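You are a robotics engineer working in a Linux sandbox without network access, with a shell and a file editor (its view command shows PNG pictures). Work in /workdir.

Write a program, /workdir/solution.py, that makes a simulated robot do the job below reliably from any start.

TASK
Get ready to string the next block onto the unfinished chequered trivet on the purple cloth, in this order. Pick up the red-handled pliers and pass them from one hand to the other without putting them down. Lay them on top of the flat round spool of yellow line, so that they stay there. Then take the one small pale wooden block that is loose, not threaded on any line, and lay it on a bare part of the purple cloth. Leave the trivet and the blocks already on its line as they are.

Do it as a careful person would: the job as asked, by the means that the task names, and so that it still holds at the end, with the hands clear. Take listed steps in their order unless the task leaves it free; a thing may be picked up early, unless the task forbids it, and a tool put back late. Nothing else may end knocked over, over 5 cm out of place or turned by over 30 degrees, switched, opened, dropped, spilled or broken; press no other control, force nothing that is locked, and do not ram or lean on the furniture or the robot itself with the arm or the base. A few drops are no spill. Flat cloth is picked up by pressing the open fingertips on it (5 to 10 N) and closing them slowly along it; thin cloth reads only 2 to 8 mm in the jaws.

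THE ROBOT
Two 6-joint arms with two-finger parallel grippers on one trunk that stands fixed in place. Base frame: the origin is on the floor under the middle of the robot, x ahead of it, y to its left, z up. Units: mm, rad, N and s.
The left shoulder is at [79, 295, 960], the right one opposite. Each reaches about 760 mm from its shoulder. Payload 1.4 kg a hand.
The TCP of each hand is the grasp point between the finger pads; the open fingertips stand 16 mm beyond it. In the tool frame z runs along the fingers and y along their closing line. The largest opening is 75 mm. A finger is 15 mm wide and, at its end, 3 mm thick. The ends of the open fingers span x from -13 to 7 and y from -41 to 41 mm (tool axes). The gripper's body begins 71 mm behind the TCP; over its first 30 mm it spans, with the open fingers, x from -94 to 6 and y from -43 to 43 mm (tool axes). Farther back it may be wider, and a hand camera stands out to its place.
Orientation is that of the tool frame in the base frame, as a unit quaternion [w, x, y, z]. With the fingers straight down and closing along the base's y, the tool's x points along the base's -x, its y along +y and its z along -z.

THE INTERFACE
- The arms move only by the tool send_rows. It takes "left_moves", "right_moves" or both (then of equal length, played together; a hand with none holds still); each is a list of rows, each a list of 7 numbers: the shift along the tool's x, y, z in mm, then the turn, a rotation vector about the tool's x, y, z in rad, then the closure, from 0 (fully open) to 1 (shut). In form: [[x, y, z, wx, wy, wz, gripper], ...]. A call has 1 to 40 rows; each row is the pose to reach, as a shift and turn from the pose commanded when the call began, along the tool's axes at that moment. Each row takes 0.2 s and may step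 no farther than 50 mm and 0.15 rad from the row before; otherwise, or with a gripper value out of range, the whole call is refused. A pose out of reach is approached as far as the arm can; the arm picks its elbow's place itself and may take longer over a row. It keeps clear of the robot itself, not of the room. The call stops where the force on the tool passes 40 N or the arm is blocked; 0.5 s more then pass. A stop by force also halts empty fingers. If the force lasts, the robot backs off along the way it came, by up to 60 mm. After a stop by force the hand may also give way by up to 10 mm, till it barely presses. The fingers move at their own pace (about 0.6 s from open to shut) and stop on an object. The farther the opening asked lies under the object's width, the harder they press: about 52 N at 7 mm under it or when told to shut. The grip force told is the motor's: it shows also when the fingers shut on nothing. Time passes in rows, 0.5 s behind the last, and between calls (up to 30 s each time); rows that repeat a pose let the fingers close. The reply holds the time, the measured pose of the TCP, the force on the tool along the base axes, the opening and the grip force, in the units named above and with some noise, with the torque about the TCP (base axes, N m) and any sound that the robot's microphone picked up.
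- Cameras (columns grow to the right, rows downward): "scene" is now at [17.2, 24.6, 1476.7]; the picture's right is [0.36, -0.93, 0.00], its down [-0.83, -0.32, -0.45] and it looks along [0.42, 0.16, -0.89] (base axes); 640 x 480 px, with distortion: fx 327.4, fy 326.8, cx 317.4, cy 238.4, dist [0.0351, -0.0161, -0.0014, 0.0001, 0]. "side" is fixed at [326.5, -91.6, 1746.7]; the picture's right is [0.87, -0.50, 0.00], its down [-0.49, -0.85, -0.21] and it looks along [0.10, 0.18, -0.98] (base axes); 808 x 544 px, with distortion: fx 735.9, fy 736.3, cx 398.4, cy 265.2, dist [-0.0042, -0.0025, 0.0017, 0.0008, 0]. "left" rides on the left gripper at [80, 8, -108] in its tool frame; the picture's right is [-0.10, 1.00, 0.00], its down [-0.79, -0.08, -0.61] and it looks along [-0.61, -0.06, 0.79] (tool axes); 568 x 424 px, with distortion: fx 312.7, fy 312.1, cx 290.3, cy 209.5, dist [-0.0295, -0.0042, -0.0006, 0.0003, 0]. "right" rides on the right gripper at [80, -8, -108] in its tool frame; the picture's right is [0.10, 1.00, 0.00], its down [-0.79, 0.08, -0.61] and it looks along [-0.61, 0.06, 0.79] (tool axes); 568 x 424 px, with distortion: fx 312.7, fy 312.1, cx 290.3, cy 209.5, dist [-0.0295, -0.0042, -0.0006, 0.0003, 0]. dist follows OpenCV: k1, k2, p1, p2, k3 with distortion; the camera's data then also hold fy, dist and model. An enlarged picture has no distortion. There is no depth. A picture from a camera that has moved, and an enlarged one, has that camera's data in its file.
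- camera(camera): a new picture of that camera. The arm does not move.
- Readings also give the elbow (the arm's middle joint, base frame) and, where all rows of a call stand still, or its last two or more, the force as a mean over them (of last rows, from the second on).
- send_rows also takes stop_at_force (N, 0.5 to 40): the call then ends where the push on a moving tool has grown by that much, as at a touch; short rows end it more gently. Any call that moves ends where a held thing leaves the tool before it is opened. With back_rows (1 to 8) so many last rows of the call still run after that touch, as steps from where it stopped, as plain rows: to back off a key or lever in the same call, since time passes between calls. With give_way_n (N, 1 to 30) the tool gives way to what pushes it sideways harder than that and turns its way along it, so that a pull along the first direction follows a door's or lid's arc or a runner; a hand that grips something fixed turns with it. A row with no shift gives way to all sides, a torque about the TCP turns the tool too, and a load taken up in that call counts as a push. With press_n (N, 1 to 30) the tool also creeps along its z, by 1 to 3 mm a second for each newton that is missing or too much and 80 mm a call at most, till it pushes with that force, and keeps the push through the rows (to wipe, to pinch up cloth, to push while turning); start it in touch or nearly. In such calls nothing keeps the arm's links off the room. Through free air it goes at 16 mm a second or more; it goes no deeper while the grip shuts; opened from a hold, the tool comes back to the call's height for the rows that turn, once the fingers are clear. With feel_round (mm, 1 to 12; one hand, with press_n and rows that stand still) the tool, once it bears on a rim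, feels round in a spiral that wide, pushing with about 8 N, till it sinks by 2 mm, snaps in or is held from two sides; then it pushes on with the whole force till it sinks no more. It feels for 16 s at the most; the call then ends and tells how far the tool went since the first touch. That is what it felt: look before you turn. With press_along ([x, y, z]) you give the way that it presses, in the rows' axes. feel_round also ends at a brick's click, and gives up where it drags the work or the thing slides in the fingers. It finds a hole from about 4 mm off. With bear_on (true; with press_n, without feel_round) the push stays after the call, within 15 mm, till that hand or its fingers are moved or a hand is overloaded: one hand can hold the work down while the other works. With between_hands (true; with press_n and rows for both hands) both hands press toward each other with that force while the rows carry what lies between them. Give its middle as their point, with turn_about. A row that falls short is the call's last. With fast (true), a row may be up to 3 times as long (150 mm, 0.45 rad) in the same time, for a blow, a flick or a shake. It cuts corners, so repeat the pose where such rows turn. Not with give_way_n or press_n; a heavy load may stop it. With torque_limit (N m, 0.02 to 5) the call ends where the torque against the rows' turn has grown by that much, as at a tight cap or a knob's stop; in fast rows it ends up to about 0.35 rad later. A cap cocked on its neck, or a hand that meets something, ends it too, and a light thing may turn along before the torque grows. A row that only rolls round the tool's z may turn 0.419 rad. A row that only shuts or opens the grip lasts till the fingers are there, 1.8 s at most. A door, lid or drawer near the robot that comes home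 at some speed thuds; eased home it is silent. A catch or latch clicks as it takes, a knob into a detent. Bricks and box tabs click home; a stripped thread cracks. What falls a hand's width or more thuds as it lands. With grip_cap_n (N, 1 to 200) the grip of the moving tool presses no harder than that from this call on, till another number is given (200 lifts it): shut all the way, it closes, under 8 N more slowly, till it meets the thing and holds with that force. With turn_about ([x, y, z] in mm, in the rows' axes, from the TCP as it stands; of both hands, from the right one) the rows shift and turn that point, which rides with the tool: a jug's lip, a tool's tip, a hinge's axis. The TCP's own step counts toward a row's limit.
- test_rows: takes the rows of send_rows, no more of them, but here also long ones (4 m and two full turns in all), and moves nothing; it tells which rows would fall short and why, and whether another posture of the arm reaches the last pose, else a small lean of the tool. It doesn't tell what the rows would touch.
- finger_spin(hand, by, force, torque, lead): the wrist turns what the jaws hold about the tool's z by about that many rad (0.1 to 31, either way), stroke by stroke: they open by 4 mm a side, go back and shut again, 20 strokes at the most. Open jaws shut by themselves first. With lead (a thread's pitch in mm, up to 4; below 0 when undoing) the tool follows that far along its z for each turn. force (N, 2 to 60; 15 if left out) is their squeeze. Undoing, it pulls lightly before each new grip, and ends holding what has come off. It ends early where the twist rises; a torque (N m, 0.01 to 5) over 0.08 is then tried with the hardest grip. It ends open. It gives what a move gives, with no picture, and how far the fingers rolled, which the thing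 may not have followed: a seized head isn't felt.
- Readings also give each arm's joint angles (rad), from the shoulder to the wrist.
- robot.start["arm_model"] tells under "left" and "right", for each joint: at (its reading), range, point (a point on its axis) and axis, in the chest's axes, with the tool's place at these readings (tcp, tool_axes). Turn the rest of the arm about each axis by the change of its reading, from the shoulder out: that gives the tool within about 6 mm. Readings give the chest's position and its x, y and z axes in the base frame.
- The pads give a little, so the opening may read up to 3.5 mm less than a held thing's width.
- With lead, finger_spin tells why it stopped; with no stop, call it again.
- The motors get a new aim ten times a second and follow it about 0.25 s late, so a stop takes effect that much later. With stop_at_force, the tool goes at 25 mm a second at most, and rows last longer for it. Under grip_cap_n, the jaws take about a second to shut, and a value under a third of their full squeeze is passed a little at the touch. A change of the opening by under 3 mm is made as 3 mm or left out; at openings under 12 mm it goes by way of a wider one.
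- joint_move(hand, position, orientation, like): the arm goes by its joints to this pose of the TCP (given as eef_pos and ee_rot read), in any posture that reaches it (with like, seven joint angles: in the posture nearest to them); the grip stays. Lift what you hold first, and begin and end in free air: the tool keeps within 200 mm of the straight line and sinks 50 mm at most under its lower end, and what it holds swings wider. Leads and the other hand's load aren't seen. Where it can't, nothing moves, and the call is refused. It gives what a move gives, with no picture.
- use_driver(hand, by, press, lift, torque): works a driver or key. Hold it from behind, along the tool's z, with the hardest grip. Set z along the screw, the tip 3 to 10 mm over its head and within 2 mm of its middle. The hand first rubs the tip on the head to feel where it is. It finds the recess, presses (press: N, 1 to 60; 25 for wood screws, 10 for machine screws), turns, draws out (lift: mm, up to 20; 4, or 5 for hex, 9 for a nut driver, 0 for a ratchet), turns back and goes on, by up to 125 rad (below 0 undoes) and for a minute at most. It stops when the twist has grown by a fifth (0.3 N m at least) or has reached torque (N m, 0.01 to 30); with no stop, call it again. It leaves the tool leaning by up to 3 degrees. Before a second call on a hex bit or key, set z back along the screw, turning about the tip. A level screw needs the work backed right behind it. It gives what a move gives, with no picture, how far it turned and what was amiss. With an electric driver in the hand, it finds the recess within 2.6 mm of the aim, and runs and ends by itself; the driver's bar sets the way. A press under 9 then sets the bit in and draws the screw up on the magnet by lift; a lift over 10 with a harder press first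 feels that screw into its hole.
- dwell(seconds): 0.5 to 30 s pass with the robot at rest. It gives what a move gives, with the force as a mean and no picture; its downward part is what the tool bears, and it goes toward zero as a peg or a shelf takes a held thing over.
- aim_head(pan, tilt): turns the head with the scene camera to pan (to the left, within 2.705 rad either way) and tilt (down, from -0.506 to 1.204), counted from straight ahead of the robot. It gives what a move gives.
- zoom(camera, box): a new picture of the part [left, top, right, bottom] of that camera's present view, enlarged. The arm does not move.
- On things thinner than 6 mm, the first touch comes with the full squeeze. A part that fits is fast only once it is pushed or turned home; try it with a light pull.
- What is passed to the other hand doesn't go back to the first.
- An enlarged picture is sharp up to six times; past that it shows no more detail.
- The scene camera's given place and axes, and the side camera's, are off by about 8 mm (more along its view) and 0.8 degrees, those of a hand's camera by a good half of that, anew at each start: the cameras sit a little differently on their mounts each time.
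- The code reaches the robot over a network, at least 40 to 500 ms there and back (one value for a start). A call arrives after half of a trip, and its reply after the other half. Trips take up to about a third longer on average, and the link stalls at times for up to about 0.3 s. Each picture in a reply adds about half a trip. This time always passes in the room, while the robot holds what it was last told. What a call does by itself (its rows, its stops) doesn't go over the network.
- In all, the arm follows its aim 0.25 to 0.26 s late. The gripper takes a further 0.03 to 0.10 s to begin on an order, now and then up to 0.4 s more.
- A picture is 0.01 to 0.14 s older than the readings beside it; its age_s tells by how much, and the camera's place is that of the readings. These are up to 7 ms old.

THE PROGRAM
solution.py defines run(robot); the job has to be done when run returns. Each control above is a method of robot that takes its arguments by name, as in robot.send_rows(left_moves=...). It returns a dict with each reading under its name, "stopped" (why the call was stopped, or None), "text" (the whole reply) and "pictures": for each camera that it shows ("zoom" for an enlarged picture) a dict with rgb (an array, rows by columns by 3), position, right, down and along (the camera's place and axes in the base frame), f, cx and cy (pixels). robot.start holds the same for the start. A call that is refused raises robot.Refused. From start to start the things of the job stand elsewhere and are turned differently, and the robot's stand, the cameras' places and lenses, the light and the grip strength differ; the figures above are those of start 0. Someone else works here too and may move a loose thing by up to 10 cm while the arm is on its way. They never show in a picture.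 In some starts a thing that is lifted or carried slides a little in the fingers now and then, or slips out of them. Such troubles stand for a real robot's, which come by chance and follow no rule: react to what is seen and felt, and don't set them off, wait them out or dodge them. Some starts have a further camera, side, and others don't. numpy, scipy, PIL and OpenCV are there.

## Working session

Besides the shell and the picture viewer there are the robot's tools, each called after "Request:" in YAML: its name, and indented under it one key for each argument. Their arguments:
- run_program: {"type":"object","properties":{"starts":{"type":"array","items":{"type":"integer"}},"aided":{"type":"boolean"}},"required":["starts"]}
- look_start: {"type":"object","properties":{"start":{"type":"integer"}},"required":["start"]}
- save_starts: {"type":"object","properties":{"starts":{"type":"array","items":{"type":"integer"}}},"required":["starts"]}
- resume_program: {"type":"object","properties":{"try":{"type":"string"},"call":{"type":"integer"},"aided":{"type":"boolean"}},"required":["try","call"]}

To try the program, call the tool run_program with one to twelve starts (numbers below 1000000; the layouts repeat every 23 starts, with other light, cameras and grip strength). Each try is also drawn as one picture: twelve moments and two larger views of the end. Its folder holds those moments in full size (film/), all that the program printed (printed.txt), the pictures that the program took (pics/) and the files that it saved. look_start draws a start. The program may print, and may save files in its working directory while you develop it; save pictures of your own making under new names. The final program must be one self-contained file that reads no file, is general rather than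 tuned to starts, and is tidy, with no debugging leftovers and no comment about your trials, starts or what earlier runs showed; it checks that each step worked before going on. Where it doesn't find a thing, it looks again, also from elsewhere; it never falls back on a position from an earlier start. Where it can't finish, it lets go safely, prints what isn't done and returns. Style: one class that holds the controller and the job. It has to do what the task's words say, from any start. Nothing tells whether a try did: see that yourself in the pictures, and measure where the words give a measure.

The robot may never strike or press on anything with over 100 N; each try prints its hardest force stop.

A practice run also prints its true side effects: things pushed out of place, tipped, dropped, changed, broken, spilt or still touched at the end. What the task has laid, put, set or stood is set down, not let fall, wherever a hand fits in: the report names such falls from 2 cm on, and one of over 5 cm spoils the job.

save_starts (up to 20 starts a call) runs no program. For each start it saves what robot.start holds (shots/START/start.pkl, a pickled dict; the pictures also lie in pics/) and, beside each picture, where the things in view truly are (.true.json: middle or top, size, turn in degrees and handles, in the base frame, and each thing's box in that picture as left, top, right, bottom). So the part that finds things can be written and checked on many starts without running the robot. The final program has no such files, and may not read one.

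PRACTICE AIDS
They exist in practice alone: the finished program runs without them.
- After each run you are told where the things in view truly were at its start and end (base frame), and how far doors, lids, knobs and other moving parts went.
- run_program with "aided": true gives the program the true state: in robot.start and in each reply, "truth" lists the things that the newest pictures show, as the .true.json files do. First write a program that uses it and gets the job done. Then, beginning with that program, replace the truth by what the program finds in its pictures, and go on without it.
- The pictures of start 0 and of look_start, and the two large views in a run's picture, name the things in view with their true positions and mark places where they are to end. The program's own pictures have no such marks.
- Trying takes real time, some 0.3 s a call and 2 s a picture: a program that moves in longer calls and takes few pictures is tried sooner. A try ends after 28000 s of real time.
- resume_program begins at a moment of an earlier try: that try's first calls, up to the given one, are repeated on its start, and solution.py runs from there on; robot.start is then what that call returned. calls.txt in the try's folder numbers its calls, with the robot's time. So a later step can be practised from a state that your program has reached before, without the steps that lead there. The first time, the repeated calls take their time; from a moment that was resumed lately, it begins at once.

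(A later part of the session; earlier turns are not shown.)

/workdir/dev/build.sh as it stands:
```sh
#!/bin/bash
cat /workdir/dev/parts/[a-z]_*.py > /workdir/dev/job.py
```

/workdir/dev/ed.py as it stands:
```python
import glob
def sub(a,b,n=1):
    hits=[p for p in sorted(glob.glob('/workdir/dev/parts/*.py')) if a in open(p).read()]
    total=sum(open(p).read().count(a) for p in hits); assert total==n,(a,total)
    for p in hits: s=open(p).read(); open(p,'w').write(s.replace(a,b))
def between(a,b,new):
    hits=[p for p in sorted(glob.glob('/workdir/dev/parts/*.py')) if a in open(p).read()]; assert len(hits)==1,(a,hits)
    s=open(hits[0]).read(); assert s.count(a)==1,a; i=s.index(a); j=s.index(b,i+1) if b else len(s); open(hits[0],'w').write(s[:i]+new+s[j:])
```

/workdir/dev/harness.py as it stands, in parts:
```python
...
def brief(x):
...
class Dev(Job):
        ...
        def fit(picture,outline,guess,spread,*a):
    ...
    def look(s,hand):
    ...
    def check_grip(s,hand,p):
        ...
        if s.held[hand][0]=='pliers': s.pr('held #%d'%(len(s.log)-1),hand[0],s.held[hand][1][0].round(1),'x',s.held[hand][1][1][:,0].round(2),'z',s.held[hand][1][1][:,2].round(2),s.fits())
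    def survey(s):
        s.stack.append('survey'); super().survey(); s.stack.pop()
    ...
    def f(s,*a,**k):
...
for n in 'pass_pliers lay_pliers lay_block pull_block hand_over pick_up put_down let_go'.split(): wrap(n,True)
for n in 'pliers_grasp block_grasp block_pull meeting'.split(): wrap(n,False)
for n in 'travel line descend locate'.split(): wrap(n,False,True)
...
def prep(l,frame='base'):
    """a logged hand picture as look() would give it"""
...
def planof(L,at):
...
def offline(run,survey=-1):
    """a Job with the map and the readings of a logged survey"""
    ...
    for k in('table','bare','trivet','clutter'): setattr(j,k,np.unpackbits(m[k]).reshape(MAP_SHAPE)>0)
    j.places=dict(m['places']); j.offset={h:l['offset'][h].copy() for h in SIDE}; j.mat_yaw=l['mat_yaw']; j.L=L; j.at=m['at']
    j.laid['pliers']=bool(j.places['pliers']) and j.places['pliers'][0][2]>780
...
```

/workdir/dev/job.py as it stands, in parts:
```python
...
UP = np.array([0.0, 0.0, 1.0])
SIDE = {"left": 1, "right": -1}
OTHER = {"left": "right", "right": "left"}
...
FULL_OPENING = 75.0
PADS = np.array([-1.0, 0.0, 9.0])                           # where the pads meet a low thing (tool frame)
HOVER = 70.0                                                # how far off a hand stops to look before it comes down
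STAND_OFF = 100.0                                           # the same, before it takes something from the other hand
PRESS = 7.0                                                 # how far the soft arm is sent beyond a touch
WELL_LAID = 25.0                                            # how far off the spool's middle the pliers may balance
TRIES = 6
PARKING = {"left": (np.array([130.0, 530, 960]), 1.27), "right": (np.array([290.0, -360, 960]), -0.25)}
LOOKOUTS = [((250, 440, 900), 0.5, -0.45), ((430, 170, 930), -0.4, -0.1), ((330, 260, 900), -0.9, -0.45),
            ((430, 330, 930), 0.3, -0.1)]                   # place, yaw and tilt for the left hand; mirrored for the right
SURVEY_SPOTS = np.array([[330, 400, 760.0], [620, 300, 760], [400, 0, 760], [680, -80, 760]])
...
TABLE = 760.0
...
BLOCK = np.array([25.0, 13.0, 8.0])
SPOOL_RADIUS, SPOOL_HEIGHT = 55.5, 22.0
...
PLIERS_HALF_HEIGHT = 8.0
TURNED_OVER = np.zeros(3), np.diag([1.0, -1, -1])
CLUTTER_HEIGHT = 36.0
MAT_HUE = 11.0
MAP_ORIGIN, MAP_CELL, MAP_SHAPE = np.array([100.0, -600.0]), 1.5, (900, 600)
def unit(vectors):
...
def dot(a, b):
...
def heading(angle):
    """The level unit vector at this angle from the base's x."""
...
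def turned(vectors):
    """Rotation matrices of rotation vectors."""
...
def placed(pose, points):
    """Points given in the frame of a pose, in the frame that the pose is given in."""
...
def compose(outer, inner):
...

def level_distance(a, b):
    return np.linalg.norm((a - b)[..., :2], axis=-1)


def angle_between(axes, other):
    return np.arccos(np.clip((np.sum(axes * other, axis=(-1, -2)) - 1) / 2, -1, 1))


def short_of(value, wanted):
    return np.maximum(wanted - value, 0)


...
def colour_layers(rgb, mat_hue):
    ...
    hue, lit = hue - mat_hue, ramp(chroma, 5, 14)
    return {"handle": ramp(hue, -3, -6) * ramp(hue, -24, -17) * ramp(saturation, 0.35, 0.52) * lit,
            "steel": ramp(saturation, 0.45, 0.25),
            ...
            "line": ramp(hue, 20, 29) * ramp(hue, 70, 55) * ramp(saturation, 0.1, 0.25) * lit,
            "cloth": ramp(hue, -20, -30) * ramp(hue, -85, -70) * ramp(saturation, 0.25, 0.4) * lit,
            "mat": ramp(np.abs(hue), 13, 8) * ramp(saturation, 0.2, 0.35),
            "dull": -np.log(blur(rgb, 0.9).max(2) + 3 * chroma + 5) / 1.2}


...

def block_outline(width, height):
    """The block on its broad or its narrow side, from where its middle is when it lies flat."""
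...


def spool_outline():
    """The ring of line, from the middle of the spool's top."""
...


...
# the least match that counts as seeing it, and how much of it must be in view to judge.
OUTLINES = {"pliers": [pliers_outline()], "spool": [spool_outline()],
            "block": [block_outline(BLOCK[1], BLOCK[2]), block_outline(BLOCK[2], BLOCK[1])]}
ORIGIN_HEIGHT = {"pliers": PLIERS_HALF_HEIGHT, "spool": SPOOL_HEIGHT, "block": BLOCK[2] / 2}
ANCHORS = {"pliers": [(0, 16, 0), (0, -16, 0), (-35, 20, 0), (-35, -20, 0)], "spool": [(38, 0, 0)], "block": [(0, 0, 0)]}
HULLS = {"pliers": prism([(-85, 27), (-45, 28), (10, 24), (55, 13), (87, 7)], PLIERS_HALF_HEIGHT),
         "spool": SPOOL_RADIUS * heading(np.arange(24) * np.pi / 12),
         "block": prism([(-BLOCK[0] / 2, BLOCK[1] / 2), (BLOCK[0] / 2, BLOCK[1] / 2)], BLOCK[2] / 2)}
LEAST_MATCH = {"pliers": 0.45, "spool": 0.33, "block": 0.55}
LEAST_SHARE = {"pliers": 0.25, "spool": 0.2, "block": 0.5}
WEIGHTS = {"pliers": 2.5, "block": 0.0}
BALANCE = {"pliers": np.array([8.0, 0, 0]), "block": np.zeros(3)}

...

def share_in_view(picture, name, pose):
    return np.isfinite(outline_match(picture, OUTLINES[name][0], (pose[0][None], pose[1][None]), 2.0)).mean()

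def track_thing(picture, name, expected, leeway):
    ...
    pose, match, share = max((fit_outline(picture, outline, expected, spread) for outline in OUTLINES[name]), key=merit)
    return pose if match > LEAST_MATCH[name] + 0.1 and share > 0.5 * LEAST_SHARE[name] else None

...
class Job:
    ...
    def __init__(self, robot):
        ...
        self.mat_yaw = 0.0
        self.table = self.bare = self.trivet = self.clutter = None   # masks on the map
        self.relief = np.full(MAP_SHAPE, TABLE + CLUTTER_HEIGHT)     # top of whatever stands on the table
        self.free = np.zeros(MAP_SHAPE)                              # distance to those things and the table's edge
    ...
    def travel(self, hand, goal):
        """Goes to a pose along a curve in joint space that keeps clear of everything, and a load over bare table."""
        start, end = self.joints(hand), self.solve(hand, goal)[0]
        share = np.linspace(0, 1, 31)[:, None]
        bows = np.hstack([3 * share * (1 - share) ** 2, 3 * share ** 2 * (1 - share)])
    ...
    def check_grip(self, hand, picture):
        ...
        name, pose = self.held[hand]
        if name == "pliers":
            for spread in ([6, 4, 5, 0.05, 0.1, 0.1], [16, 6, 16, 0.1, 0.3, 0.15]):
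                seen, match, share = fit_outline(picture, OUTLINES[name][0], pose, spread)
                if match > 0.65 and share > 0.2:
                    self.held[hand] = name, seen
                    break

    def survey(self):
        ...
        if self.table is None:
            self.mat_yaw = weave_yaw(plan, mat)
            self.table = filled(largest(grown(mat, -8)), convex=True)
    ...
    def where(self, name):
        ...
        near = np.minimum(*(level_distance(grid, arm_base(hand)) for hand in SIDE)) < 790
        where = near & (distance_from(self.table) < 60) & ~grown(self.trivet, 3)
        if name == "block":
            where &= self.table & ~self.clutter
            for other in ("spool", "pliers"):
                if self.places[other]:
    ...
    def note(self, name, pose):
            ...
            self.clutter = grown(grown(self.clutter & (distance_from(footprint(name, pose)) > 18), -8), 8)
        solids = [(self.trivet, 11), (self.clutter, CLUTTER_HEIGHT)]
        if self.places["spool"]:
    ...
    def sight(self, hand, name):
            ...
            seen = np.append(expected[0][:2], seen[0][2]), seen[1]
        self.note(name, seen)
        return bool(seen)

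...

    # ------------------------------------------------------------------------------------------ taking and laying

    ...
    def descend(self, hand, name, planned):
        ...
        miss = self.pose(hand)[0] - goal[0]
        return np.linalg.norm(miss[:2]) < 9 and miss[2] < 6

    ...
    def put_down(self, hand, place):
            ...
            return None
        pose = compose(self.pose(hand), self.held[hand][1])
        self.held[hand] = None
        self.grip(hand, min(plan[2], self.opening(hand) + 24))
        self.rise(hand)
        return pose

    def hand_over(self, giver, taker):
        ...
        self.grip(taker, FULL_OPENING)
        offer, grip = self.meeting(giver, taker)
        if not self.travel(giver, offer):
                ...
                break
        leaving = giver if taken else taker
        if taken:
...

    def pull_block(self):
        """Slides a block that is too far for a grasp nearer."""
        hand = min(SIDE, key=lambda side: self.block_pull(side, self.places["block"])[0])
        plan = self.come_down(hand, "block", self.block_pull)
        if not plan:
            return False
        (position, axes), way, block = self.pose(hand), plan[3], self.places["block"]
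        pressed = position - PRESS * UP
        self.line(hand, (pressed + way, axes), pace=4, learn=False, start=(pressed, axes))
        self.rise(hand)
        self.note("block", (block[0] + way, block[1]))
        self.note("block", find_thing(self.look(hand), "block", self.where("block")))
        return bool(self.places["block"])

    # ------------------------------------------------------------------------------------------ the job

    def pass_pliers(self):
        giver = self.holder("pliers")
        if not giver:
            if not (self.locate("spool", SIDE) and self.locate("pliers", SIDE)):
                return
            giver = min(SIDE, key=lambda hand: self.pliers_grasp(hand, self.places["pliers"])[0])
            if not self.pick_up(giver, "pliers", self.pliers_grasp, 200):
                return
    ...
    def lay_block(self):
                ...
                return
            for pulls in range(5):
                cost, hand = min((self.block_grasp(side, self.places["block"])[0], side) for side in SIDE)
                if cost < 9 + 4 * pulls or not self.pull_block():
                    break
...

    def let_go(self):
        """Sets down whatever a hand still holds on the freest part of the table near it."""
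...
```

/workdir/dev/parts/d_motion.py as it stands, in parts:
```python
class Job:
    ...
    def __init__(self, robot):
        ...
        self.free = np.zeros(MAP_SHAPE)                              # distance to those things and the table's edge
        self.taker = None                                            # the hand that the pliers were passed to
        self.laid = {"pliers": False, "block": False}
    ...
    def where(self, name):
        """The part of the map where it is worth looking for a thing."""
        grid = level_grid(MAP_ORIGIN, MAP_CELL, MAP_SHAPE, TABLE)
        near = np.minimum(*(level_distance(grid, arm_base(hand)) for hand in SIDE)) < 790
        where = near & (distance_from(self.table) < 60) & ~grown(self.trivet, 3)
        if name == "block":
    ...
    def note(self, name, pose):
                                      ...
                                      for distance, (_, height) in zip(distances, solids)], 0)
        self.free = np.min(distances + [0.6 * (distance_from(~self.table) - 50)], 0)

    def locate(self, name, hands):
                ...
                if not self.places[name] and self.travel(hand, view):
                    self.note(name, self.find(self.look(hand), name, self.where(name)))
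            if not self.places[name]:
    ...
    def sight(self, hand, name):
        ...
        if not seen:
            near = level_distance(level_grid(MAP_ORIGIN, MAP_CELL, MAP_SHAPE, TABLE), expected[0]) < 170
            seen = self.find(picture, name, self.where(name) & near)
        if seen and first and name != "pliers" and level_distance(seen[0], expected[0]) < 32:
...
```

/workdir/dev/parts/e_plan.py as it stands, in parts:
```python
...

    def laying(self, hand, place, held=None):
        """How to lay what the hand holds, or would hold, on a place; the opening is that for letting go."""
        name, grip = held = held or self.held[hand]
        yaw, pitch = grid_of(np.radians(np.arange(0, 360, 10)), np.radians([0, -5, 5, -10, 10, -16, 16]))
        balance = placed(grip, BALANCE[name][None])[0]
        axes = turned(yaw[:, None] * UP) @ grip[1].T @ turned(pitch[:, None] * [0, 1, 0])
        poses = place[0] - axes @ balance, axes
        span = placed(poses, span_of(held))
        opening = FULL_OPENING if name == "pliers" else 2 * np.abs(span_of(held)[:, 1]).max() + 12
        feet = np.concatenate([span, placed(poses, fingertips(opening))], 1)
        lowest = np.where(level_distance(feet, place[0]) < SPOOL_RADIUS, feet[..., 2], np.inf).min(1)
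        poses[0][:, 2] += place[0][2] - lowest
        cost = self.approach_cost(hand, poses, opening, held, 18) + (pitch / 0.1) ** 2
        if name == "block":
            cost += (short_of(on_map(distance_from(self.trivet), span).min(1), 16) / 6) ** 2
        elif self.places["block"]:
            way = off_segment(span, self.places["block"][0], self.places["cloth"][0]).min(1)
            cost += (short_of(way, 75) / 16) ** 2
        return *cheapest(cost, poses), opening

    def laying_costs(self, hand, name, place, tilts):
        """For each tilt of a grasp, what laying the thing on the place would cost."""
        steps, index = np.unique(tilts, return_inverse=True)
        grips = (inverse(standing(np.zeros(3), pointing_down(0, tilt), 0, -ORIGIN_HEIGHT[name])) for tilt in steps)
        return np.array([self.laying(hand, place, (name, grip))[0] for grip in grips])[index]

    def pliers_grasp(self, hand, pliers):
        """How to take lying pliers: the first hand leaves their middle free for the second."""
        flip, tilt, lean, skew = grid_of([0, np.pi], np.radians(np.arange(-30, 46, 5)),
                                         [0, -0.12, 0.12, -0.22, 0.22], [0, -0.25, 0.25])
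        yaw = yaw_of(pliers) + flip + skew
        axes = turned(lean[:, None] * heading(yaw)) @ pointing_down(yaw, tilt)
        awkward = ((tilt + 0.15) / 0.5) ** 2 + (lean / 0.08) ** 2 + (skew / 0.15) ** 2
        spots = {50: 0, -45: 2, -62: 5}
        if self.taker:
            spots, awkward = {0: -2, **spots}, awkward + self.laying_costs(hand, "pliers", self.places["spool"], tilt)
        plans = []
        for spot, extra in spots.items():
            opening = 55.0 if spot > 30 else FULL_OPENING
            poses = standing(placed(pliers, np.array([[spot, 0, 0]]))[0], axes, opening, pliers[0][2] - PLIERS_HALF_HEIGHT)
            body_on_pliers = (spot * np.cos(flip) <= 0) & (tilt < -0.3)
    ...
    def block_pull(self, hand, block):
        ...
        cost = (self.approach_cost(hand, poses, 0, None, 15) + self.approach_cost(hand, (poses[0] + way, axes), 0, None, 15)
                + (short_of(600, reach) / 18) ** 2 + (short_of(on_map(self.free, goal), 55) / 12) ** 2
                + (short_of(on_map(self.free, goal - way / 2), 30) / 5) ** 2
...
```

View /workdir/dev/m1.png

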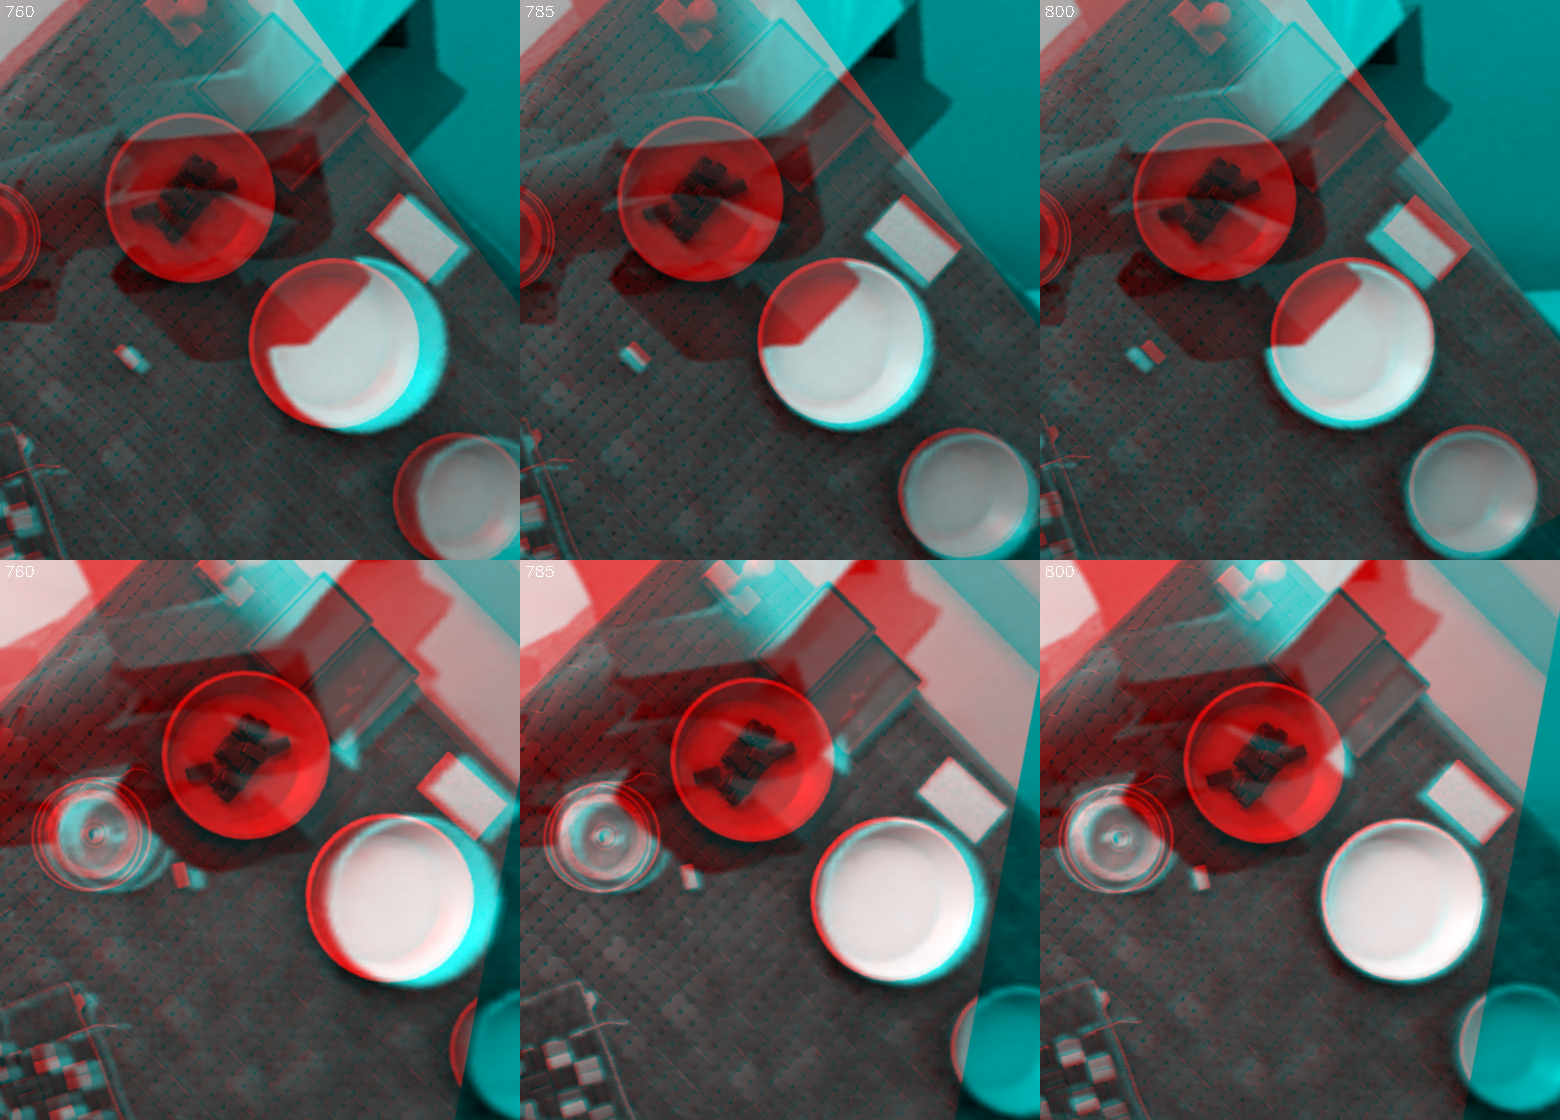

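```bash
cd /workdir; cat > /tmp/e1.py <<'E'
import sys; sys.path.insert(0,'/workdir/dev')
from ed import *
# --- seeing
sub('''    return {"handle": ramp(hue, -3, -6)''','''    cloth = ramp(hue, -20, -30) * ramp(hue, -85, -70) * ramp(saturation, 0.25, 0.4) * lit
    return {"handle": ramp(hue, -3, -6)''')
sub('''            "cloth": ramp(hue, -20, -30) * ramp(hue, -85, -70) * ramp(saturation, 0.25, 0.4) * lit,
''','''            "cloth": cloth,
            "not cloth": 1 - cloth,
''')
between('def block_outline(','def spool_outline','''def block_outlines(layer):
    """The block on its broad and on its narrow side, from where its middle is when it lies flat."""
    corners = np.array([[1, 1, 0], [-1, 1, 0], [-1, -1, 0], [1, -1, 0], [1, 1, 0]])
    return [[straight_edges(layer, corners * [BLOCK[0] / 2 - 1, width / 2 - 1, 0] + (height - BLOCK[2]) / 2 * UP, 1.5,
                            radius=1, half_height=height / 2 - 1)] for width, height in (BLOCK[1:], BLOCK[:0:-1])]


''')
sub('''OUTLINES = {"pliers": [pliers_outline()], "spool": [spool_outline()],
            "block": [block_outline(BLOCK[1], BLOCK[2]), block_outline(BLOCK[2], BLOCK[1])]}''',
'''OUTLINES = {"pliers": [pliers_outline()], "spool": [spool_outline()],
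            "block": block_outlines("wood") + block_outlines("not cloth")}''')
sub('(-45, 28), (10, 24)','(-35, 28), (10, 24)')
sub('"block": 0.55}','"block": 0.6}')
sub('''def share_in_view(''','''def fit_held_pliers(picture, guess, spread, pivot):
    """Fits pliers that are in the air.  Where that matches badly, they are also tried slid, and swung about a pivot."""
    fits = [fit_outline(picture, OUTLINES["pliers"][0], guess, spread)]
    if fits[0][1] < 0.88:
        for slide, swing in zip(*grid_of([-22, 0, 22], [-0.3, 0, 0.3])):
            axes = turned([0, swing, 0])
            moved = compose(guess, (pivot - axes @ (pivot + [slide, 0, 0]), axes))
            fits.append(fit_outline(picture, OUTLINES["pliers"][0], moved, [10, spread[1], 10, 0.1, 0.1, 0.1], 4.0))
    return sorted(fits, key=lambda fit: -fit[1] * fit[2] ** 0.15)


def pads_on(pose):
    """Where the pads are in the frame of a thing whose pose in the tool frame is given."""
    return placed(inverse(pose), PADS[None])[0]


def share_in_view(''')
sub('''    return pose if match > LEAST_MATCH[name] + 0.1 and''','''    return pose if match > LEAST_MATCH[name] + 0.05 and''')
between('''        if name == "pliers":
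            for spread in ([6, 4''','    def survey','''        if name == "pliers":
            for seen, match, share in fit_held_pliers(picture, pose, [6, 4, 5, 0.05, 0.1, 0.1], pads_on(pose)):
                if match > 0.7 and share > 0.25 and (np.abs(pads_on(seen)) < [90, 7, 12]).all():
                    self.held[hand] = name, seen
                    break

''')
# --- clutter parallax
sub('''        self.table = self.bare = self.trivet = self.clutter = None   # masks on the map
''','''        self.eye = None                                              # where the map was seen from
        self.table = self.bare = self.trivet = self.clutter = None   # masks on the map
        self.refuted = np.zeros(MAP_SHAPE, bool)                     # where a closer look showed no block
''')
sub('''            self.mat_yaw = weave_yaw(plan, mat)''','''            self.eye, self.mat_yaw = plan["pose"][0], weave_yaw(plan, mat)''')
sub('''        solids = [(self.trivet, 11), (self.clutter, CLUTTER_HEIGHT)]''',
'''        raised = level_grid(MAP_ORIGIN, MAP_CELL, MAP_SHAPE, TABLE + CLUTTER_HEIGHT) - self.eye
        rims = on_map(self.clutter, self.eye + raised * (TABLE - self.eye[2]) / raised[..., 2:])
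        solids = [(self.trivet, 11), (self.clutter | rims, CLUTTER_HEIGHT)]''')
sub('CLUTTER_HEIGHT = 36.0','CLUTTER_HEIGHT = 33.0')
sub('''        where = near & (distance_from(self.table) < 60) & ~grown(self.trivet, 3)
        if name == "block":
            where &= self.table & ~self.clutter
''','''        where = near & (distance_from(self.table) < 60) & ~grown(self.trivet, 3)
        if name == "block":
            where &= self.table & ~self.clutter & ~self.refuted & (distance_from(self.trivet) > 14)
''')
sub('''        self.note(name, seen)
        return bool(seen)''','''        if name == "block" and first and not seen:
            self.refuted |= grown(footprint(name, expected), 4)
        self.note(name, seen)
        return bool(seen)''')
sub('''        start, end = self.joints(hand), self.solve(hand, goal)[0]
''','''        start, (end, room) = self.joints(hand), self.solve(hand, goal)
        if room < 0:
            return False
''')
E
python /tmp/e1.py && dev/build.sh && cat > dev/t4.py <<'E'
import sys; sys.path.insert(0,'/workdir/dev')
from harness import *
import job
for run in ('011_1','011_8'):
  for s in range(5):
    try: j=offline(run,s)
    except IndexError: break
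    p=planof(j.L,j.at); t=j.L[j.at]['T']['pale wooden block']; w=j.where('block')
    print(run,s,t['centre'],[ (brief(f[0]) if f[0] else None,round(merit(f),2)) for f in (find_outline(p,o,ANCHORS['block'],764,w) for o in OUTLINES['block'])])
j=offline('011_1',1); L=j.L
for i in (37,48,54,60,61):
    if L[i]['cam']=='scene': continue
    p=prep(L[i]); w=j.where('block')
    print(i,[ (brief(f[0]) if f[0] else None,round(merit(f),2)) for f in (find_outline(p,o,ANCHORS['block'],764,w) for o in OUTLINES['block'])])
E
python dev/t4.py
```

```text
Traceback (most recent call last):
  File "/workdir/dev/t4.py", line 6, in <module>
    try: j=offline(run,s)
           ~~~~~~~^^^^^^^
  File "/workdir/dev/harness.py", line 129, in offline
    j.note('block',j.places['block']); return j
    ~~~~~~^^^^^^^^^^^^^^^^^^^^^^^^^^^
  File "/workdir/dev/job.py", line 972, in note
    raised = level_grid(MAP_ORIGIN, MAP_CELL, MAP_SHAPE, TABLE + CLUTTER_HEIGHT) - self.eye
             ~~~~~~~~~~~~~~~~~~~~~~~~~~~~~~~~~~~~~~~~~~~~~~~~~~~~~~~~~~~~~~~~~~~~^~~~~~~~~~
TypeError: unsupported operand type(s) for -: 'float' and 'NoneType'
```

```bash
cd /workdir; sed -i "s/j.L=L; j.at=m\['at'\]/j.L=L; j.at=m['at']; j.eye=l['pic']['pose'][0]/" dev/harness.py; python dev/t4.py
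```

```text
011_1 0 [610.0, 89.0, 764.0] [('[616.7  79.  764. ]@77', np.float64(0.92)), ('[614.5  78.5 764. ]@-101', np.float64(0.94)), ('[390.8 129.4 764. ]@157', np.float64(0.34)), ('[583.1 195.1 764. ]@68', np.float64(0.4))]
011_1 1 [610.0, 89.0, 764.0] [('[616.6  78.8 764. ]@82', np.float64(0.92)), ('[614.6  78.4 764. ]@-101', np.float64(0.95)), ('[390.8 129.5 764. ]@157', np.float64(0.34)), ('[587.5 205.7 764. ]@64', np.float64(0.4))]
011_1 2 [500.0, 125.0, 767.0] [('[503.3 114.8 764. ]@82', np.float64(0.42)), ('[565.2 122.6 764. ]@1', np.float64(0.54)), ('[507.2 116.5 764. ]@80', np.float64(0.97)), ('[505.5 116.1 764. ]@81', np.float64(0.98))]
011_1 3 [500.0, 125.0, 767.0] [('[503.4 114.8 764. ]@81', np.float64(0.42)), ('[565.7 122.6 764. ]@4', np.float64(0.57)), ('[507.2 116.5 764. ]@80', np.float64(0.97)), ('[505.5 116.1 764. ]@81', np.float64(0.98))]
011_1 4 [500.0, 125.0, 767.0] [('[503.3 114.8 764. ]@81', np.float64(0.42)), ('[565.3 122.6 764. ]@2', np.float64(0.56)), ('[507.2 116.6 764. ]@80', np.float64(0.97)), ('[505.5 116.1 764. ]@81', np.float64(0.98))]
011_8 0 [711.0, -13.0, 764.0] [('[709.3 -15.1 764. ]@81', np.float64(0.95)), ('[707. -15. 764.]@-104', np.float64(0.95)), ('[489.5 121.6 764. ]@163', np.float64(0.35)), ('[487.4 123.2 764. ]@-17', np.float64(0.41))]
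011_8 1 [711.0, -13.0, 764.0] [('[709.4 -14.9 764. ]@74', np.float64(0.95)), ('[706.9 -14.9 764. ]@-106', np.float64(0.94)), ('[469.2 227.4 764. ]@67', np.float64(0.34)), ('[647.2 207.4 764. ]@65', np.float64(0.4))]
011_8 2 [711.0, -13.0, 764.0] [('[709.5 -14.9 764. ]@77', np.float64(0.93)), ('[707.1 -14.9 764. ]@-101', np.float64(0.94)), ('[488.8 121.8 764. ]@162', np.float64(0.35)), ('[628.2 299.  764. ]@156', np.float64(0.4))]
37 [('[ 703.6 -317.7  764. ]@128', np.float64(0.62)), ('[ 705.3 -314.2  764. ]@-50', np.float64(0.53)), ('[503.3 115.1 764. ]@80', np.float64(0.97)), ('[500.4 115.9 764. ]@-98', np.float64(1.0))]
48 [('[559.1 127.5 764. ]@5', np.float64(0.43)), ('[557.8 123.2 764. ]@-179', np.float64(0.46)), ('[518.2  74.5 764. ]@-14', np.float64(0.37)), ('[566.7 290.1 764. ]@149', np.float64(0.45))]
54 [('[558.6 127.3 764. ]@5', np.float64(0.44)), ('[557.9 123.3 764. ]@1', np.float64(0.45)), ('[561.2 295.5 764. ]@147', np.float64(0.38)), ('[515.9  77.4 764. ]@-17', np.float64(0.42))]
60 [('[377.1 741.7 764. ]@121', np.float64(0.21)), ('[381.6 746.7 764. ]@-87', np.float64(0.15)), ('[572.6 279.5 764. ]@154', np.float64(0.44)), ('[601.9 229.3 764. ]@73', np.float64(0.46))]
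61 [(None, np.float64(0.0)), (None, np.float64(0.0)), ('[575.9 283.8 764. ]@156', np.float64(0.34)), ('[575.4 281.4 764. ]@158', np.float64(0.4))]
```

```bash
cd /workdir; cat > /tmp/e2.py <<'E'
import sys; sys.path.insert(0,'/workdir/dev')
from ed import *
sub('"block": 0.6}','"block": 0.64}')
between('    def laying(self','    # ------------------------------------------------------------------------------------------ taking and laying','''    def laying(self, hand, place, held=None):
        """How to lay what the hand holds, or would hold, on a place; the opening is that for letting go."""
        name, grip = held = held or self.held[hand]
        yaw, pitch, lean = grid_of(np.radians(np.arange(0, 360, 10)), [0, -0.8, 0.8, -1.6, 1.6, -2.6, 2.6], [0, -1.3, 1.3])
        slant = np.stack([lean, pitch, 0 * yaw], 1)
        axes = turned(yaw[:, None] * UP) @ grip[1].T @ turned(slant * SLANTS[name])
        poses = place[0] - axes @ placed(grip, BALANCE[name][None])[0], axes
        span = placed(poses, span_of(held))
        opening = self.opening(hand) + 9 if held is self.held[hand] else {"pliers": 60, "block": 35}[name]
        feet = np.concatenate([span, placed(poses, fingertips(opening - 9))], 1)
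        lowest = np.where(level_distance(feet, place[0]) < SPOOL_RADIUS, feet[..., 2], np.inf).min(1)
        poses[0][:, 2] += place[0][2] - lowest
        cost = self.approach_cost(hand, poses, opening, held, 18) + dot(slant, slant)
        if name == "block":
            cost += (short_of(on_map(distance_from(self.trivet), span).min(1), 16) / 6) ** 2
        else:
            cost += (short_of(on_map(self.off_clutter, span).min(1), 25) / 9) ** 2
            if self.places["block"]:
                block = self.places["block"][0]
                ways = [off_segment(span, block, block + 160 * unit((end - block) * [1, 1, 0])).min(1)
                        for end in (self.places["cloth"][0], arm_base(self.nearest_hand("cloth")))]
                cost += (short_of(np.min(ways, 0), 70) / 16) ** 2
        return *cheapest(cost, poses), opening

    def laying_costs(self, hand, name, place, spots, flips, tilts):
        """What laying a thing would cost after each grasp: so far along it, with the hand so turned and so tilted."""
        grasps, index = np.unique(np.stack(np.broadcast_arrays(spots, flips, tilts), 1), axis=0, return_inverse=True)
        grips = (inverse(standing(np.array([spot, 0, 0]), pointing_down(flip, tilt), 0, -ORIGIN_HEIGHT[name]))
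                 for spot, flip, tilt in grasps)
        return np.array([self.laying(hand, place, (name, grip))[0] for grip in grips])[index.ravel()]

    def nearest_hand(self, name):
        return min(SIDE, key=lambda hand: level_distance(self.places[name][0], arm_base(hand)))

    def pliers_grasp(self, hand, pliers):
        """How to take lying pliers, if it can be with their handles in view.

        The first hand takes the head and leaves their middle free for the second.
        """
        flip, tilt, lean, skew = grid_of([0, np.pi], np.radians(np.arange(-30, 46, 7.5)),
                                         [0, -0.12, 0.12, -0.22, 0.22], [0, -0.25, 0.25])
        yaw = yaw_of(pliers) + flip + skew
        axes = turned(lean[:, None] * heading(yaw)) @ pointing_down(yaw, tilt)
        awkward = flip + ((tilt + 0.1) / 0.45) ** 2 + (lean / 0.08) ** 2 + (skew / 0.15) ** 2
        plans = []
        for spot, extra in ({0: 0, -35: 1.5, 50: 3} if self.taker else {50: 0, -45: 3, -62: 6}).items():
            opening = 55.0 if spot > 30 else FULL_OPENING
            poses = standing(placed(pliers, np.array([[spot, 0, 0]]))[0], axes, opening, pliers[0][2] - PLIERS_HALF_HEIGHT)
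            cost = self.approach_cost(hand, poses, opening, None, 25) + awkward + extra
            cost[(spot * np.cos(flip) <= 0) & (tilt < -0.3)] = np.inf     # the gripper's body would come down on them
            if self.taker and cost.min() < np.inf:
                good = cost < cost.min() + 8
                cost[good] += self.laying_costs(hand, "pliers", self.places["spool"], spot, flip[good], tilt[good])
                cost[~good] = np.inf
            plans.append((*cheapest(cost, poses), opening))
        return min(plans, key=lambda plan: plan[0])

    def taking(self, taker, held_at):
        """How to take pliers that the other hand holds so far along them, so that they can be laid on the spool.

        The pose is given against the pliers' far face, and the fingers go a little deeper than on a table.
        """
        spots = [spot for spot in (0, -20, -40, 50) if abs(spot - held_at) > 30]
        spot, flip, tilt = grid_of(spots, [0, np.pi], np.radians(np.arange(0, 36, 7)))
        cost = (self.laying_costs(taker, "pliers", self.places["spool"], spot, flip, tilt) + flip + (tilt / 0.35) ** 2
                + ((spot - BALANCE["pliers"][0]) / 40) ** 2 + (short_of(np.abs(spot - held_at), 46) / 4) ** 2)
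        return cheapest(cost, standing(spot[:, None] * [1.0, 0, 0], pointing_down(flip, tilt), 0, -PLIERS_HALF_HEIGHT - 3.5))

    def meeting(self, giver, taker, grip):
        """Where the giver offers the pliers: low over bare table, with room for both arms."""
        pliers = self.held[giver][1]
        far_face = compose(pliers, TURNED_OVER)
        stances = {giver: [compose(pliers, backed_off(inverse(pliers), distance)) for distance in (0, HOVER)],
                   taker: [compose(far_face, backed_off(grip, distance)) for distance in (0, STAND_OFF)]}
        free = self.free
        if self.places["block"]:
            free = np.minimum(free, 30 + distance_from(footprint("block", self.places["block"])))

        def offers(choices):
            yaw, tilt, roll = choices[..., 3:].T
            axes = pointing_down(SIDE[giver] * (yaw - np.pi / 2), np.pi / 2 + tilt) @ turned(SIDE[giver] * roll[..., None] * UP)
            return choices[..., :3] - axes @ pliers[0], axes

        def cost(choices):
            offer = offers(choices)
            total = (0.5 * choices[:, 3] ** 2 + choices[:, 4] ** 2 + ((choices[:, 2] - TABLE) / 70) ** 2
                     + (short_of(on_map(free, choices[:, :3]), 75) / 25) ** 2)
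            for hand, poses in stances.items():
                for pose in poses:
                    q, room = self.solve(hand, compose(offer, pose))
                    gap = self.clearance(hand, q, FULL_OPENING, self.held[hand])
                    total += (short_of(room, 20) / 6) ** 2 + (short_of(gap, 50) / 10) ** 2
            return total

        searches = [minimise(cost, [520, 30, 880, 0, 0, roll], [90, 90, 25, 0.4, 0.2, 0.3], rounds=18)
                    for roll in (-1.4, 0, 1.4)]
        return offers(min(searches, key=lambda search: search[1])[0])

    def block_grasp(self, hand, block):
        """How to take the lying block so that it can be laid on the cloth."""
        flip, skew, tilt = grid_of([0, np.pi], np.radians(np.arange(-18, 19, 6)), np.radians(np.arange(-20, 43, 4)))
        awkward = (skew / 0.2) ** 2 + (tilt / 0.6) ** 2 + self.laying_costs(hand, "block", self.places["cloth"], 0, 0, tilt)
        plans = []
        for across, width in ((0, BLOCK[1]), (np.pi / 2, BLOCK[0])):
            opening = width + 22
            poses = standing(block[0], pointing_down(yaw_of(block) + across + flip + skew, tilt), opening, TABLE)
            plans.append((*cheapest(self.approach_cost(hand, poses, opening, None, 18) + awkward + across, poses), opening))
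        return min(plans, key=lambda plan: plan[0])

    def block_pull(self, hand, block):
        """How to lay shut fingers on a far block and slide it nearer; the plan ends with the way to slide it."""
        away = block[0] - arm_base(hand)
        yaw, tilt, roll, veer, length = grid_of(np.arctan2(away[1], away[0]) + np.radians([-24, -12, 0, 12, 24]),
                                                np.radians(np.arange(28, 61, 4)), [-np.pi / 2, np.pi / 2],
                                                np.radians([-40, -20, 0, 20, 40]), [50, 75, 100])
        axes = pointing_down(yaw, tilt) @ turned(roll[:, None] * UP)
        poses = standing(block[0] + 3 * heading(yaw) - 7 * axes[..., 2], axes, 0, TABLE + BLOCK[2])
        way = -length[:, None] * heading(yaw + veer)
        goal = block[0] + way
        reach = level_distance(goal, arm_base(self.nearest_hand("cloth")))
        cost = (self.approach_cost(hand, poses, 0, None, 15) + self.approach_cost(hand, (poses[0] + way, axes), 0, None, 15)
                + (short_of(600, reach) / 18) ** 2 + (short_of(on_map(self.free, goal), 55) / 12) ** 2
                + (short_of(on_map(self.free, goal - way / 2), 30) / 5) ** 2
                + (veer / 0.6) ** 2 + length / 60 + (tilt / 0.9) ** 2)
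        return *cheapest(cost, poses), 0.0, way[np.argmin(cost)]

''')
sub('''def short_of(value, wanted):
    return np.maximum(wanted - value, 0)
''','''def short_of(value, wanted):
    return np.maximum(wanted - value, 0)
''')
sub('(short_of(600, reach) / 18)','(np.maximum(reach - 600, 0) / 18)')
sub('''BALANCE = {''','''SLANTS = {"pliers": 0.1, "block": 0.2}
BALANCE = {''')
sub('''        self.taker = None  ''','''        self.off_clutter = np.zeros(MAP_SHAPE)                       # distance to those that are not part of the job
        self.taker = None  ''')
sub('''        self.free = np.min(distances''','''        self.off_clutter = distances[1]
        self.free = np.min(distances''')
sub('''        return np.linalg.norm(miss[:2]) < 9 and miss[2] < 6''','''        return np.linalg.norm(miss[:2]) < 9 and miss[2] < (12 if held else 6)''')
sub('''        pose = compose(self.pose(hand), self.held[hand][1])
        self.held[hand] = None
        self.grip(hand, min(plan[2], self.opening(hand) + 24))
        self.rise(hand)
        return pose
''','''        position, axes = self.pose(hand)
        pose = compose((position, axes), self.held[hand][1])
        self.line(hand, (position + EASE * UP, axes), pace=4, learn=False, start=(position - PRESS * UP, axes))
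        self.held[hand] = None
        self.grip(hand, plan[2])
        self.line(hand, backed_off((position, axes), 12), pace=4)
        self.grip(hand, plan[2] + 12)
        self.rise(hand)
        return pose
''')
sub('''WELL_LAID = ''','''EASE = 1.0                                                  # how far it then eases off, so that opening drags nothing
WELL_LAID = ''')
between('''        offer, grip = self.meeting(giver, taker)''','''        leaving = giver if''','''        grip = self.taking(taker, pads_on(self.held[giver][1])[0])[1]
        if not self.travel(giver, self.meeting(giver, taker, grip)):
            return False
        if self.held[giver]:
            self.check_grip(giver, self.hand_picture(giver))
        if not self.held[giver]:
            return False
        pliers = compose(compose(self.pose(giver), self.held[giver][1]), TURNED_OVER)
        pivot = pads_on(self.held[giver][1]) * [1, -1, -1]
        if not self.travel(taker, compose(pliers, backed_off(grip, STAND_OFF))):
            return False
        spread, taken = np.repeat([15, 0.1], 3), False
        for distance in (60, 28, 0, 0, 0, 0):
            seen, match, _ = fit_held_pliers(self.hand_picture(taker), compose(inverse(self.pose(taker)), pliers),
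                                             spread, pivot)[0]
            if match < 0.62 or not self.held[giver]:
                break
            pliers, spread = compose(self.pose(taker), seen), np.repeat([5, 0.04], 3)
            if (np.abs(inverse(seen)[0] - grip[0]) < [6, 4, 3]).all():
                self.grip(taker, 0)
                taken = self.opening(taker) > (20 if grip[0][0] > 30 else 43)
                break
            if not self.line(taker, compose(pliers, backed_off(grip, distance)), pace=6):
                break
''')
between('''    def pull_block(self):''','''    # ------------------------------------------------------------------------------------------ the job''','''    def pull_block(self):
        """Slides a block that is too far for a grasp nearer."""
        hand = min(SIDE, key=lambda side: self.block_pull(side, self.places["block"])[0])
        plan = self.come_down(hand, "block", self.block_pull)
        if not plan:
            return False
        (position, axes), way, block = self.pose(hand), plan[3], self.places["block"]
        pressed = position - 1.5 * PRESS * UP
        self.line(hand, (pressed + way, axes), pace=4, learn=False, start=(pressed, axes))
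        self.rise(hand)
        picture = self.look(hand)
        self.note("block", find_thing(picture, "block", self.where("block") & within(block[0] + way / 2, 110)))
        return bool(self.places["block"])

    def hand_for_block(self):
        """The hand that is to take the block, once it has been brought within easy reach; None if it is lost."""
        for pulls in range(5):
            cost, hand = min((self.block_grasp(side, self.places["block"])[0], side) for side in SIDE)
            if cost < 8 + 4 * pulls or not self.pull_block():
                break
        return hand if self.places["block"] else None

''')
sub('''def level_distance(a, b):
    return np.linalg.norm((a - b)[..., :2], axis=-1)
''','''def level_distance(a, b):
    return np.linalg.norm((a - b)[..., :2], axis=-1)


def within(point, radius):
    """The map's cells near a point."""
    return level_distance(level_grid(MAP_ORIGIN, MAP_CELL, MAP_SHAPE, TABLE), point) < radius
''')
sub('''        grid = level_grid(MAP_ORIGIN, MAP_CELL, MAP_SHAPE, TABLE)
        near = np.minimum(*(level_distance(grid, arm_base(hand)) for hand in SIDE)) < 790
''','''        near = within(arm_base("left"), 790) | within(arm_base("right"), 790)
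''')
sub('''            near = level_distance(level_grid(MAP_ORIGIN, MAP_CELL, MAP_SHAPE, TABLE), expected[0]) < 170
            seen = self.find(picture, name, self.where(name) & near)''','''            seen = self.find(picture, name, self.where(name) & within(expected[0], 170))''')
sub('''self.find(self.look(hand), name, self.where(name)))''','''self.find(self.look(hand), name, self.where(name) & within(view[0], 350)))''')
sub('''            giver = min(SIDE, key=lambda hand: self.pliers_grasp(hand, self.places["pliers"])[0])
''','''            if self.places["block"] and level_distance(self.places["block"][0], self.places["spool"][0]) < 160:
                self.hand_for_block()       # once on the spool, the pliers would be in the way of sliding it
            giver = min(SIDE, key=lambda hand: self.pliers_grasp(hand, self.places["pliers"])[0]
                        + min(self.taking(OTHER[hand], 50)[0], 100))
''')
between('''            for pulls in range(5):
                cost, hand = min((self.block_grasp(side, self.places["block"])[0], side) for side in SIDE)
                if cost < 9''','''    def let_go''','''            hand = self.hand_for_block()
            if not (hand and self.pick_up(hand, "block", self.block_grasp, 25)):
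                return
        left_as = self.put_down(hand, "cloth")
        if left_as:
            block = track_thing(self.look(hand), "block", lying(*left_as[0][:2], yaw_of(left_as), TABLE + 6), 6)
            self.survey()
            block = self.places["block"] or block
            self.laid["block"] = self.laid["pliers"] and bool(block) and on_map(self.bare, block[0])

''')
E
python /tmp/e2.py && dev/build.sh && sed -i "s/for n in 'pliers_grasp block_grasp block_pull meeting'/for n in 'pliers_grasp block_grasp block_pull meeting taking'/" dev/harness.py && cat > dev/t5.py <<'E'
import sys; sys.path.insert(0,'/workdir/dev')
from harness import *
for run in ('011_1','011_8'):
    j=offline(run,0); t=time.time()
    for h in SIDE: print(h,'grasp',brief(j.pliers_grasp(h,j.places['pliers'])),'%.1fs'%(time.time()-t))
    for h in SIDE: print(h,'block',brief(j.block_grasp(h,j.places['block'])),'pull',brief(j.block_pull(h,j.places['block'])),'%.1fs'%(time.time()-t))
    g=j.pliers_grasp('left',j.places['pliers'])[1]; j.held['left']=('pliers',compose(inverse(g),j.places['pliers']))
    c,grip=j.taking('right',50); print('taking',c,brief(grip),'%.1fs'%(time.time()-t))
    print('laying',brief(j.laying('right',j.places['spool'],('pliers',inverse(grip)))))
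    m=j.meeting('left','right',grip); print('meet',brief(m),'%.1fs'%(time.time()-t))
    for pos,yaw,tilt in LOOKOUTS: print([round(float(solve_arm(h,(pos*np.array([1.,SIDE[h],1]),pointing_down(yaw*SIDE[h],tilt)))[1])) for h in SIDE],end=' ')
    print()
E
python dev/t5.py
```

```text
Traceback (most recent call last):
  File "/tmp/e2.py", line 4, in <module>
    between('    def laying(self','    # ------------------------------------------------------------------------------------------ taking and laying','''    def laying(self, hand, place, held=None):
    ~~~~~~~^^^^^^^^^^^^^^^^^^^^^^^^^^^^^^^^^^^^^^^^^^^^^^^^^^^^^^^^^^^^^^^^^^^^^^^^^^^^^^^^^^^^^^^^^^^^^^^^^^^^^^^^^^^^^^^^^^^^^^^^^^^^^^^^^^^^^^^^^^^^^^^^^^^^^^^^^^^^^^^^^^^^^^^^^^^^^^^^^^^^^^^^^^^^
  File "/workdir/dev/ed.py", line 8, in between
    s=open(hits[0]).read(); assert s.count(a)==1,a; i=s.index(a); j=s.index(b,i+1) if b else len(s); open(hits[0],'w').write(s[:i]+new+s[j:])
                                                                    ~~~~~~~^^^^^^^
ValueError: substring not found
Traceback (most recent call last):
  File "/workdir/dev/t5.py", line 10, in <module>
    p=prep(l,frame='tool'); p['layers']=p['raw']; o=finger_outline(l['opening'][h])
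  File "/workdir/dev/harness.py", line 97, in prep
    h=l['cam']; p=dict(l['pic']); pos,ax=compose(inverse(l['reading'][h]),p['pose']); p['pose']=(pos+l['mount'][h][0],ax)
                                                                                                     ~^^^^^^^^^
KeyError: 'mount'
```

```bash
cd /workdir; tail -3 dev/parts/e_plan.py; head -3 dev/parts/f_job.py; python - <<'E'
s=open('/tmp/e2.py').read()
s=s.replace('''sub('"block": 0.6}','"block": 0.64}')\n''','')
s=s.replace("""between('    def laying(self','    # ------------------------------------------------------------------------------------------ taking and laying',""","""between('    def laying(self',None,""")
s=s.replace("""way[np.argmin(cost)]

''')""","""way[np.argmin(cost)]
''')""")
open('/tmp/e2.py','w').write(s)
E
python /tmp/e2.py && dev/build.sh && sed -i "s/for n in 'pliers_grasp block_grasp block_pull meeting'/for n in 'pliers_grasp block_grasp block_pull meeting taking'/" dev/harness.py && cat > dev/t5.py <<'E'
import sys; sys.path.insert(0,'/workdir/dev')
from harness import *
for run in ('011_1','011_8'):
    j=offline(run,0); t=time.time()
    for h in SIDE: print(h,'grasp',brief(j.pliers_grasp(h,j.places['pliers'])),'%.1fs'%(time.time()-t))
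    for h in SIDE: print(h,'block',brief(j.block_grasp(h,j.places['block'])),'pull',brief(j.block_pull(h,j.places['block'])),'%.1fs'%(time.time()-t))
    g=j.pliers_grasp('left',j.places['pliers'])[1]; j.held['left']=('pliers',compose(inverse(g),j.places['pliers']))
    c,grip=j.taking('right',50); print('taking',c,brief(grip),'%.1fs'%(time.time()-t))
    print('laying',brief(j.laying('right',j.places['spool'],('pliers',inverse(grip)))))
    m=j.meeting('left','right',grip); print('meet',brief(m),'%.1fs'%(time.time()-t))
    for pos,yaw,tilt in LOOKOUTS: print([round(float(solve_arm(h,(pos*np.array([1.,SIDE[h],1]),pointing_down(yaw*SIDE[h],tilt)))[1])) for h in SIDE],end=' ')
    print()
E
python dev/t5.py
```

```text
                + (short_of(on_map(self.free, goal - way / 2), 30) / 5) ** 2
                + (veer / 0.35) ** 2 + length / 60 + (tilt / 0.9) ** 2)
        return *cheapest(cost, poses), 0.0, way[np.argmin(cost)]

    # ------------------------------------------------------------------------------------------ taking and laying

left grasp (0.6, [261.8 452.6 776.9] z(-130,8) x[-0.64 -0.76  0.13], 55.0) 0.1s
right grasp (inf, [264.  455.2 777.9] z(-130,30) x[-0.56 -0.66  0.5 ], 55.0) 0.2s
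left block (3.0, [609.5  79.4 777.4] z(-11,28) x[-0.87  0.17 -0.47], 47.0) pull (1.5, [609.9  78.3 782.8] z(-10,28) x[-0.17 -0.99 -0.  ], 0.0, [-49.3   8.5  -0. ]) 1.5s
right block (inf, [613.5  76.6 777.8] z(61,20) x[0.45 0.82 0.34], 35.0) pull (2.2, [608.2  77.  781.8] z(22,36) x[-0.38  0.93 -0.  ], 0.0, [-46.3 -19.   -0. ]) 2.8s
taking 0.08716084949333333 [-1.   0.   4.5] z(0,0) x[-1.  0.  0.] 5.7s
laying (0.0, [ 476.5 -103.7  798. ] z(0,0) x[-0.98  0.17  0.  ], 60)
meet [411.8  34.  917.2] z(-85,88) x[ 0.89  0.09 -0.45] 7.2s
[14, 14] [3, 3] [17, 17] [11, 11] 
left grasp (1.2, [327.5 240.5 776.9] z(87,8) x[0.05 0.99 0.13], 55.0) 0.1s
right grasp (6.0, [327.3 235.4 777.4] z(87,30) x[-0.04 -0.87 -0.5 ], 55.0) 0.1s
left block (inf, [705.8 -16.8 777.8] z(58,20) x[0.5  0.79 0.34], 35.0) pull (6.0, [697.9 -11.7 779. ] z(-26,52) x[-0.44 -0.9  -0.  ], 0.0, [-69.5  71.9  -0. ]) 1.4s
right block (inf, [705.8 -16.8 777.8] z(58,20) x[0.5  0.79 0.34], 35.0) pull (11.8, [697.4 -13.9 779. ] z(-0,52) x[ 0.  1. -0.], 0.0, [-76.4  64.6  -0. ]) 2.7s
taking 10.673164514720357 [-24.2   0.    5.9] z(0,21) x[-0.93  0.   -0.36] 5.8s
laying (9.1, [585.7 -60.6 799.5] z(10,26) x[-0.89 -0.16 -0.43], 60)
meet [559.4  54.1 906.3] z(-81,93) x[-0.9  -0.17 -0.4 ] 7.2s
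[14, 14] [3, 3] [17, 17] [11, 11] 
```

```bash
cd /workdir; python - <<'E'
import sys; sys.path.insert(0,'/workdir/dev')
from harness import *
for pos,yaw,tilt in [((430,170,930),-.4,-.1),((450,160,900),-.4,-.1),((470,150,900),-.4,0),((470,150,910),-.4,0.1),((430,330,930),.3,-.1),((470,340,900),.3,0)]:
    q,r=solve_arm('left',(np.array(pos,float),pointing_down(yaw,tilt))); print(pos,q,r)
E
python - <<'E'
import sys; sys.path.insert(0,'/workdir/dev')
from ed import *
sub('((430, 170, 930), -0.4, -0.1)','((470, 150, 900), -0.4, 0.0)')
sub('((430, 330, 930), 0.3, -0.1)','((470, 340, 900), 0.3, 0.0)')
E
dev/build.sh; cat solution.py
```

```text
(430, 170, 930) [ 0.35  0.79  0.94  1.51  1.58 -0.05] 2.7034307126872825
(450, 160, 900) [ 0.35  0.92  0.83  1.49  1.58 -0.05] 4.5545217567968255
(470, 150, 900) [ 0.36  0.91  0.82  1.41  1.57 -0.04] 12.96966342964363
(470, 150, 910) [ 0.35  0.77  1.02  1.25  1.57 -0.05] 28.802512808884817
(430, 330, 930) [-0.11  0.68  1.14  1.42  1.55  0.19] 11.126327025933769
(470, 340, 900) [-0.12  0.77  1.08  1.29  1.57  0.18] 24.451585995549063
import sys; sys.path.insert(0,'/workdir/dev')
from harness import dev_run as run
```

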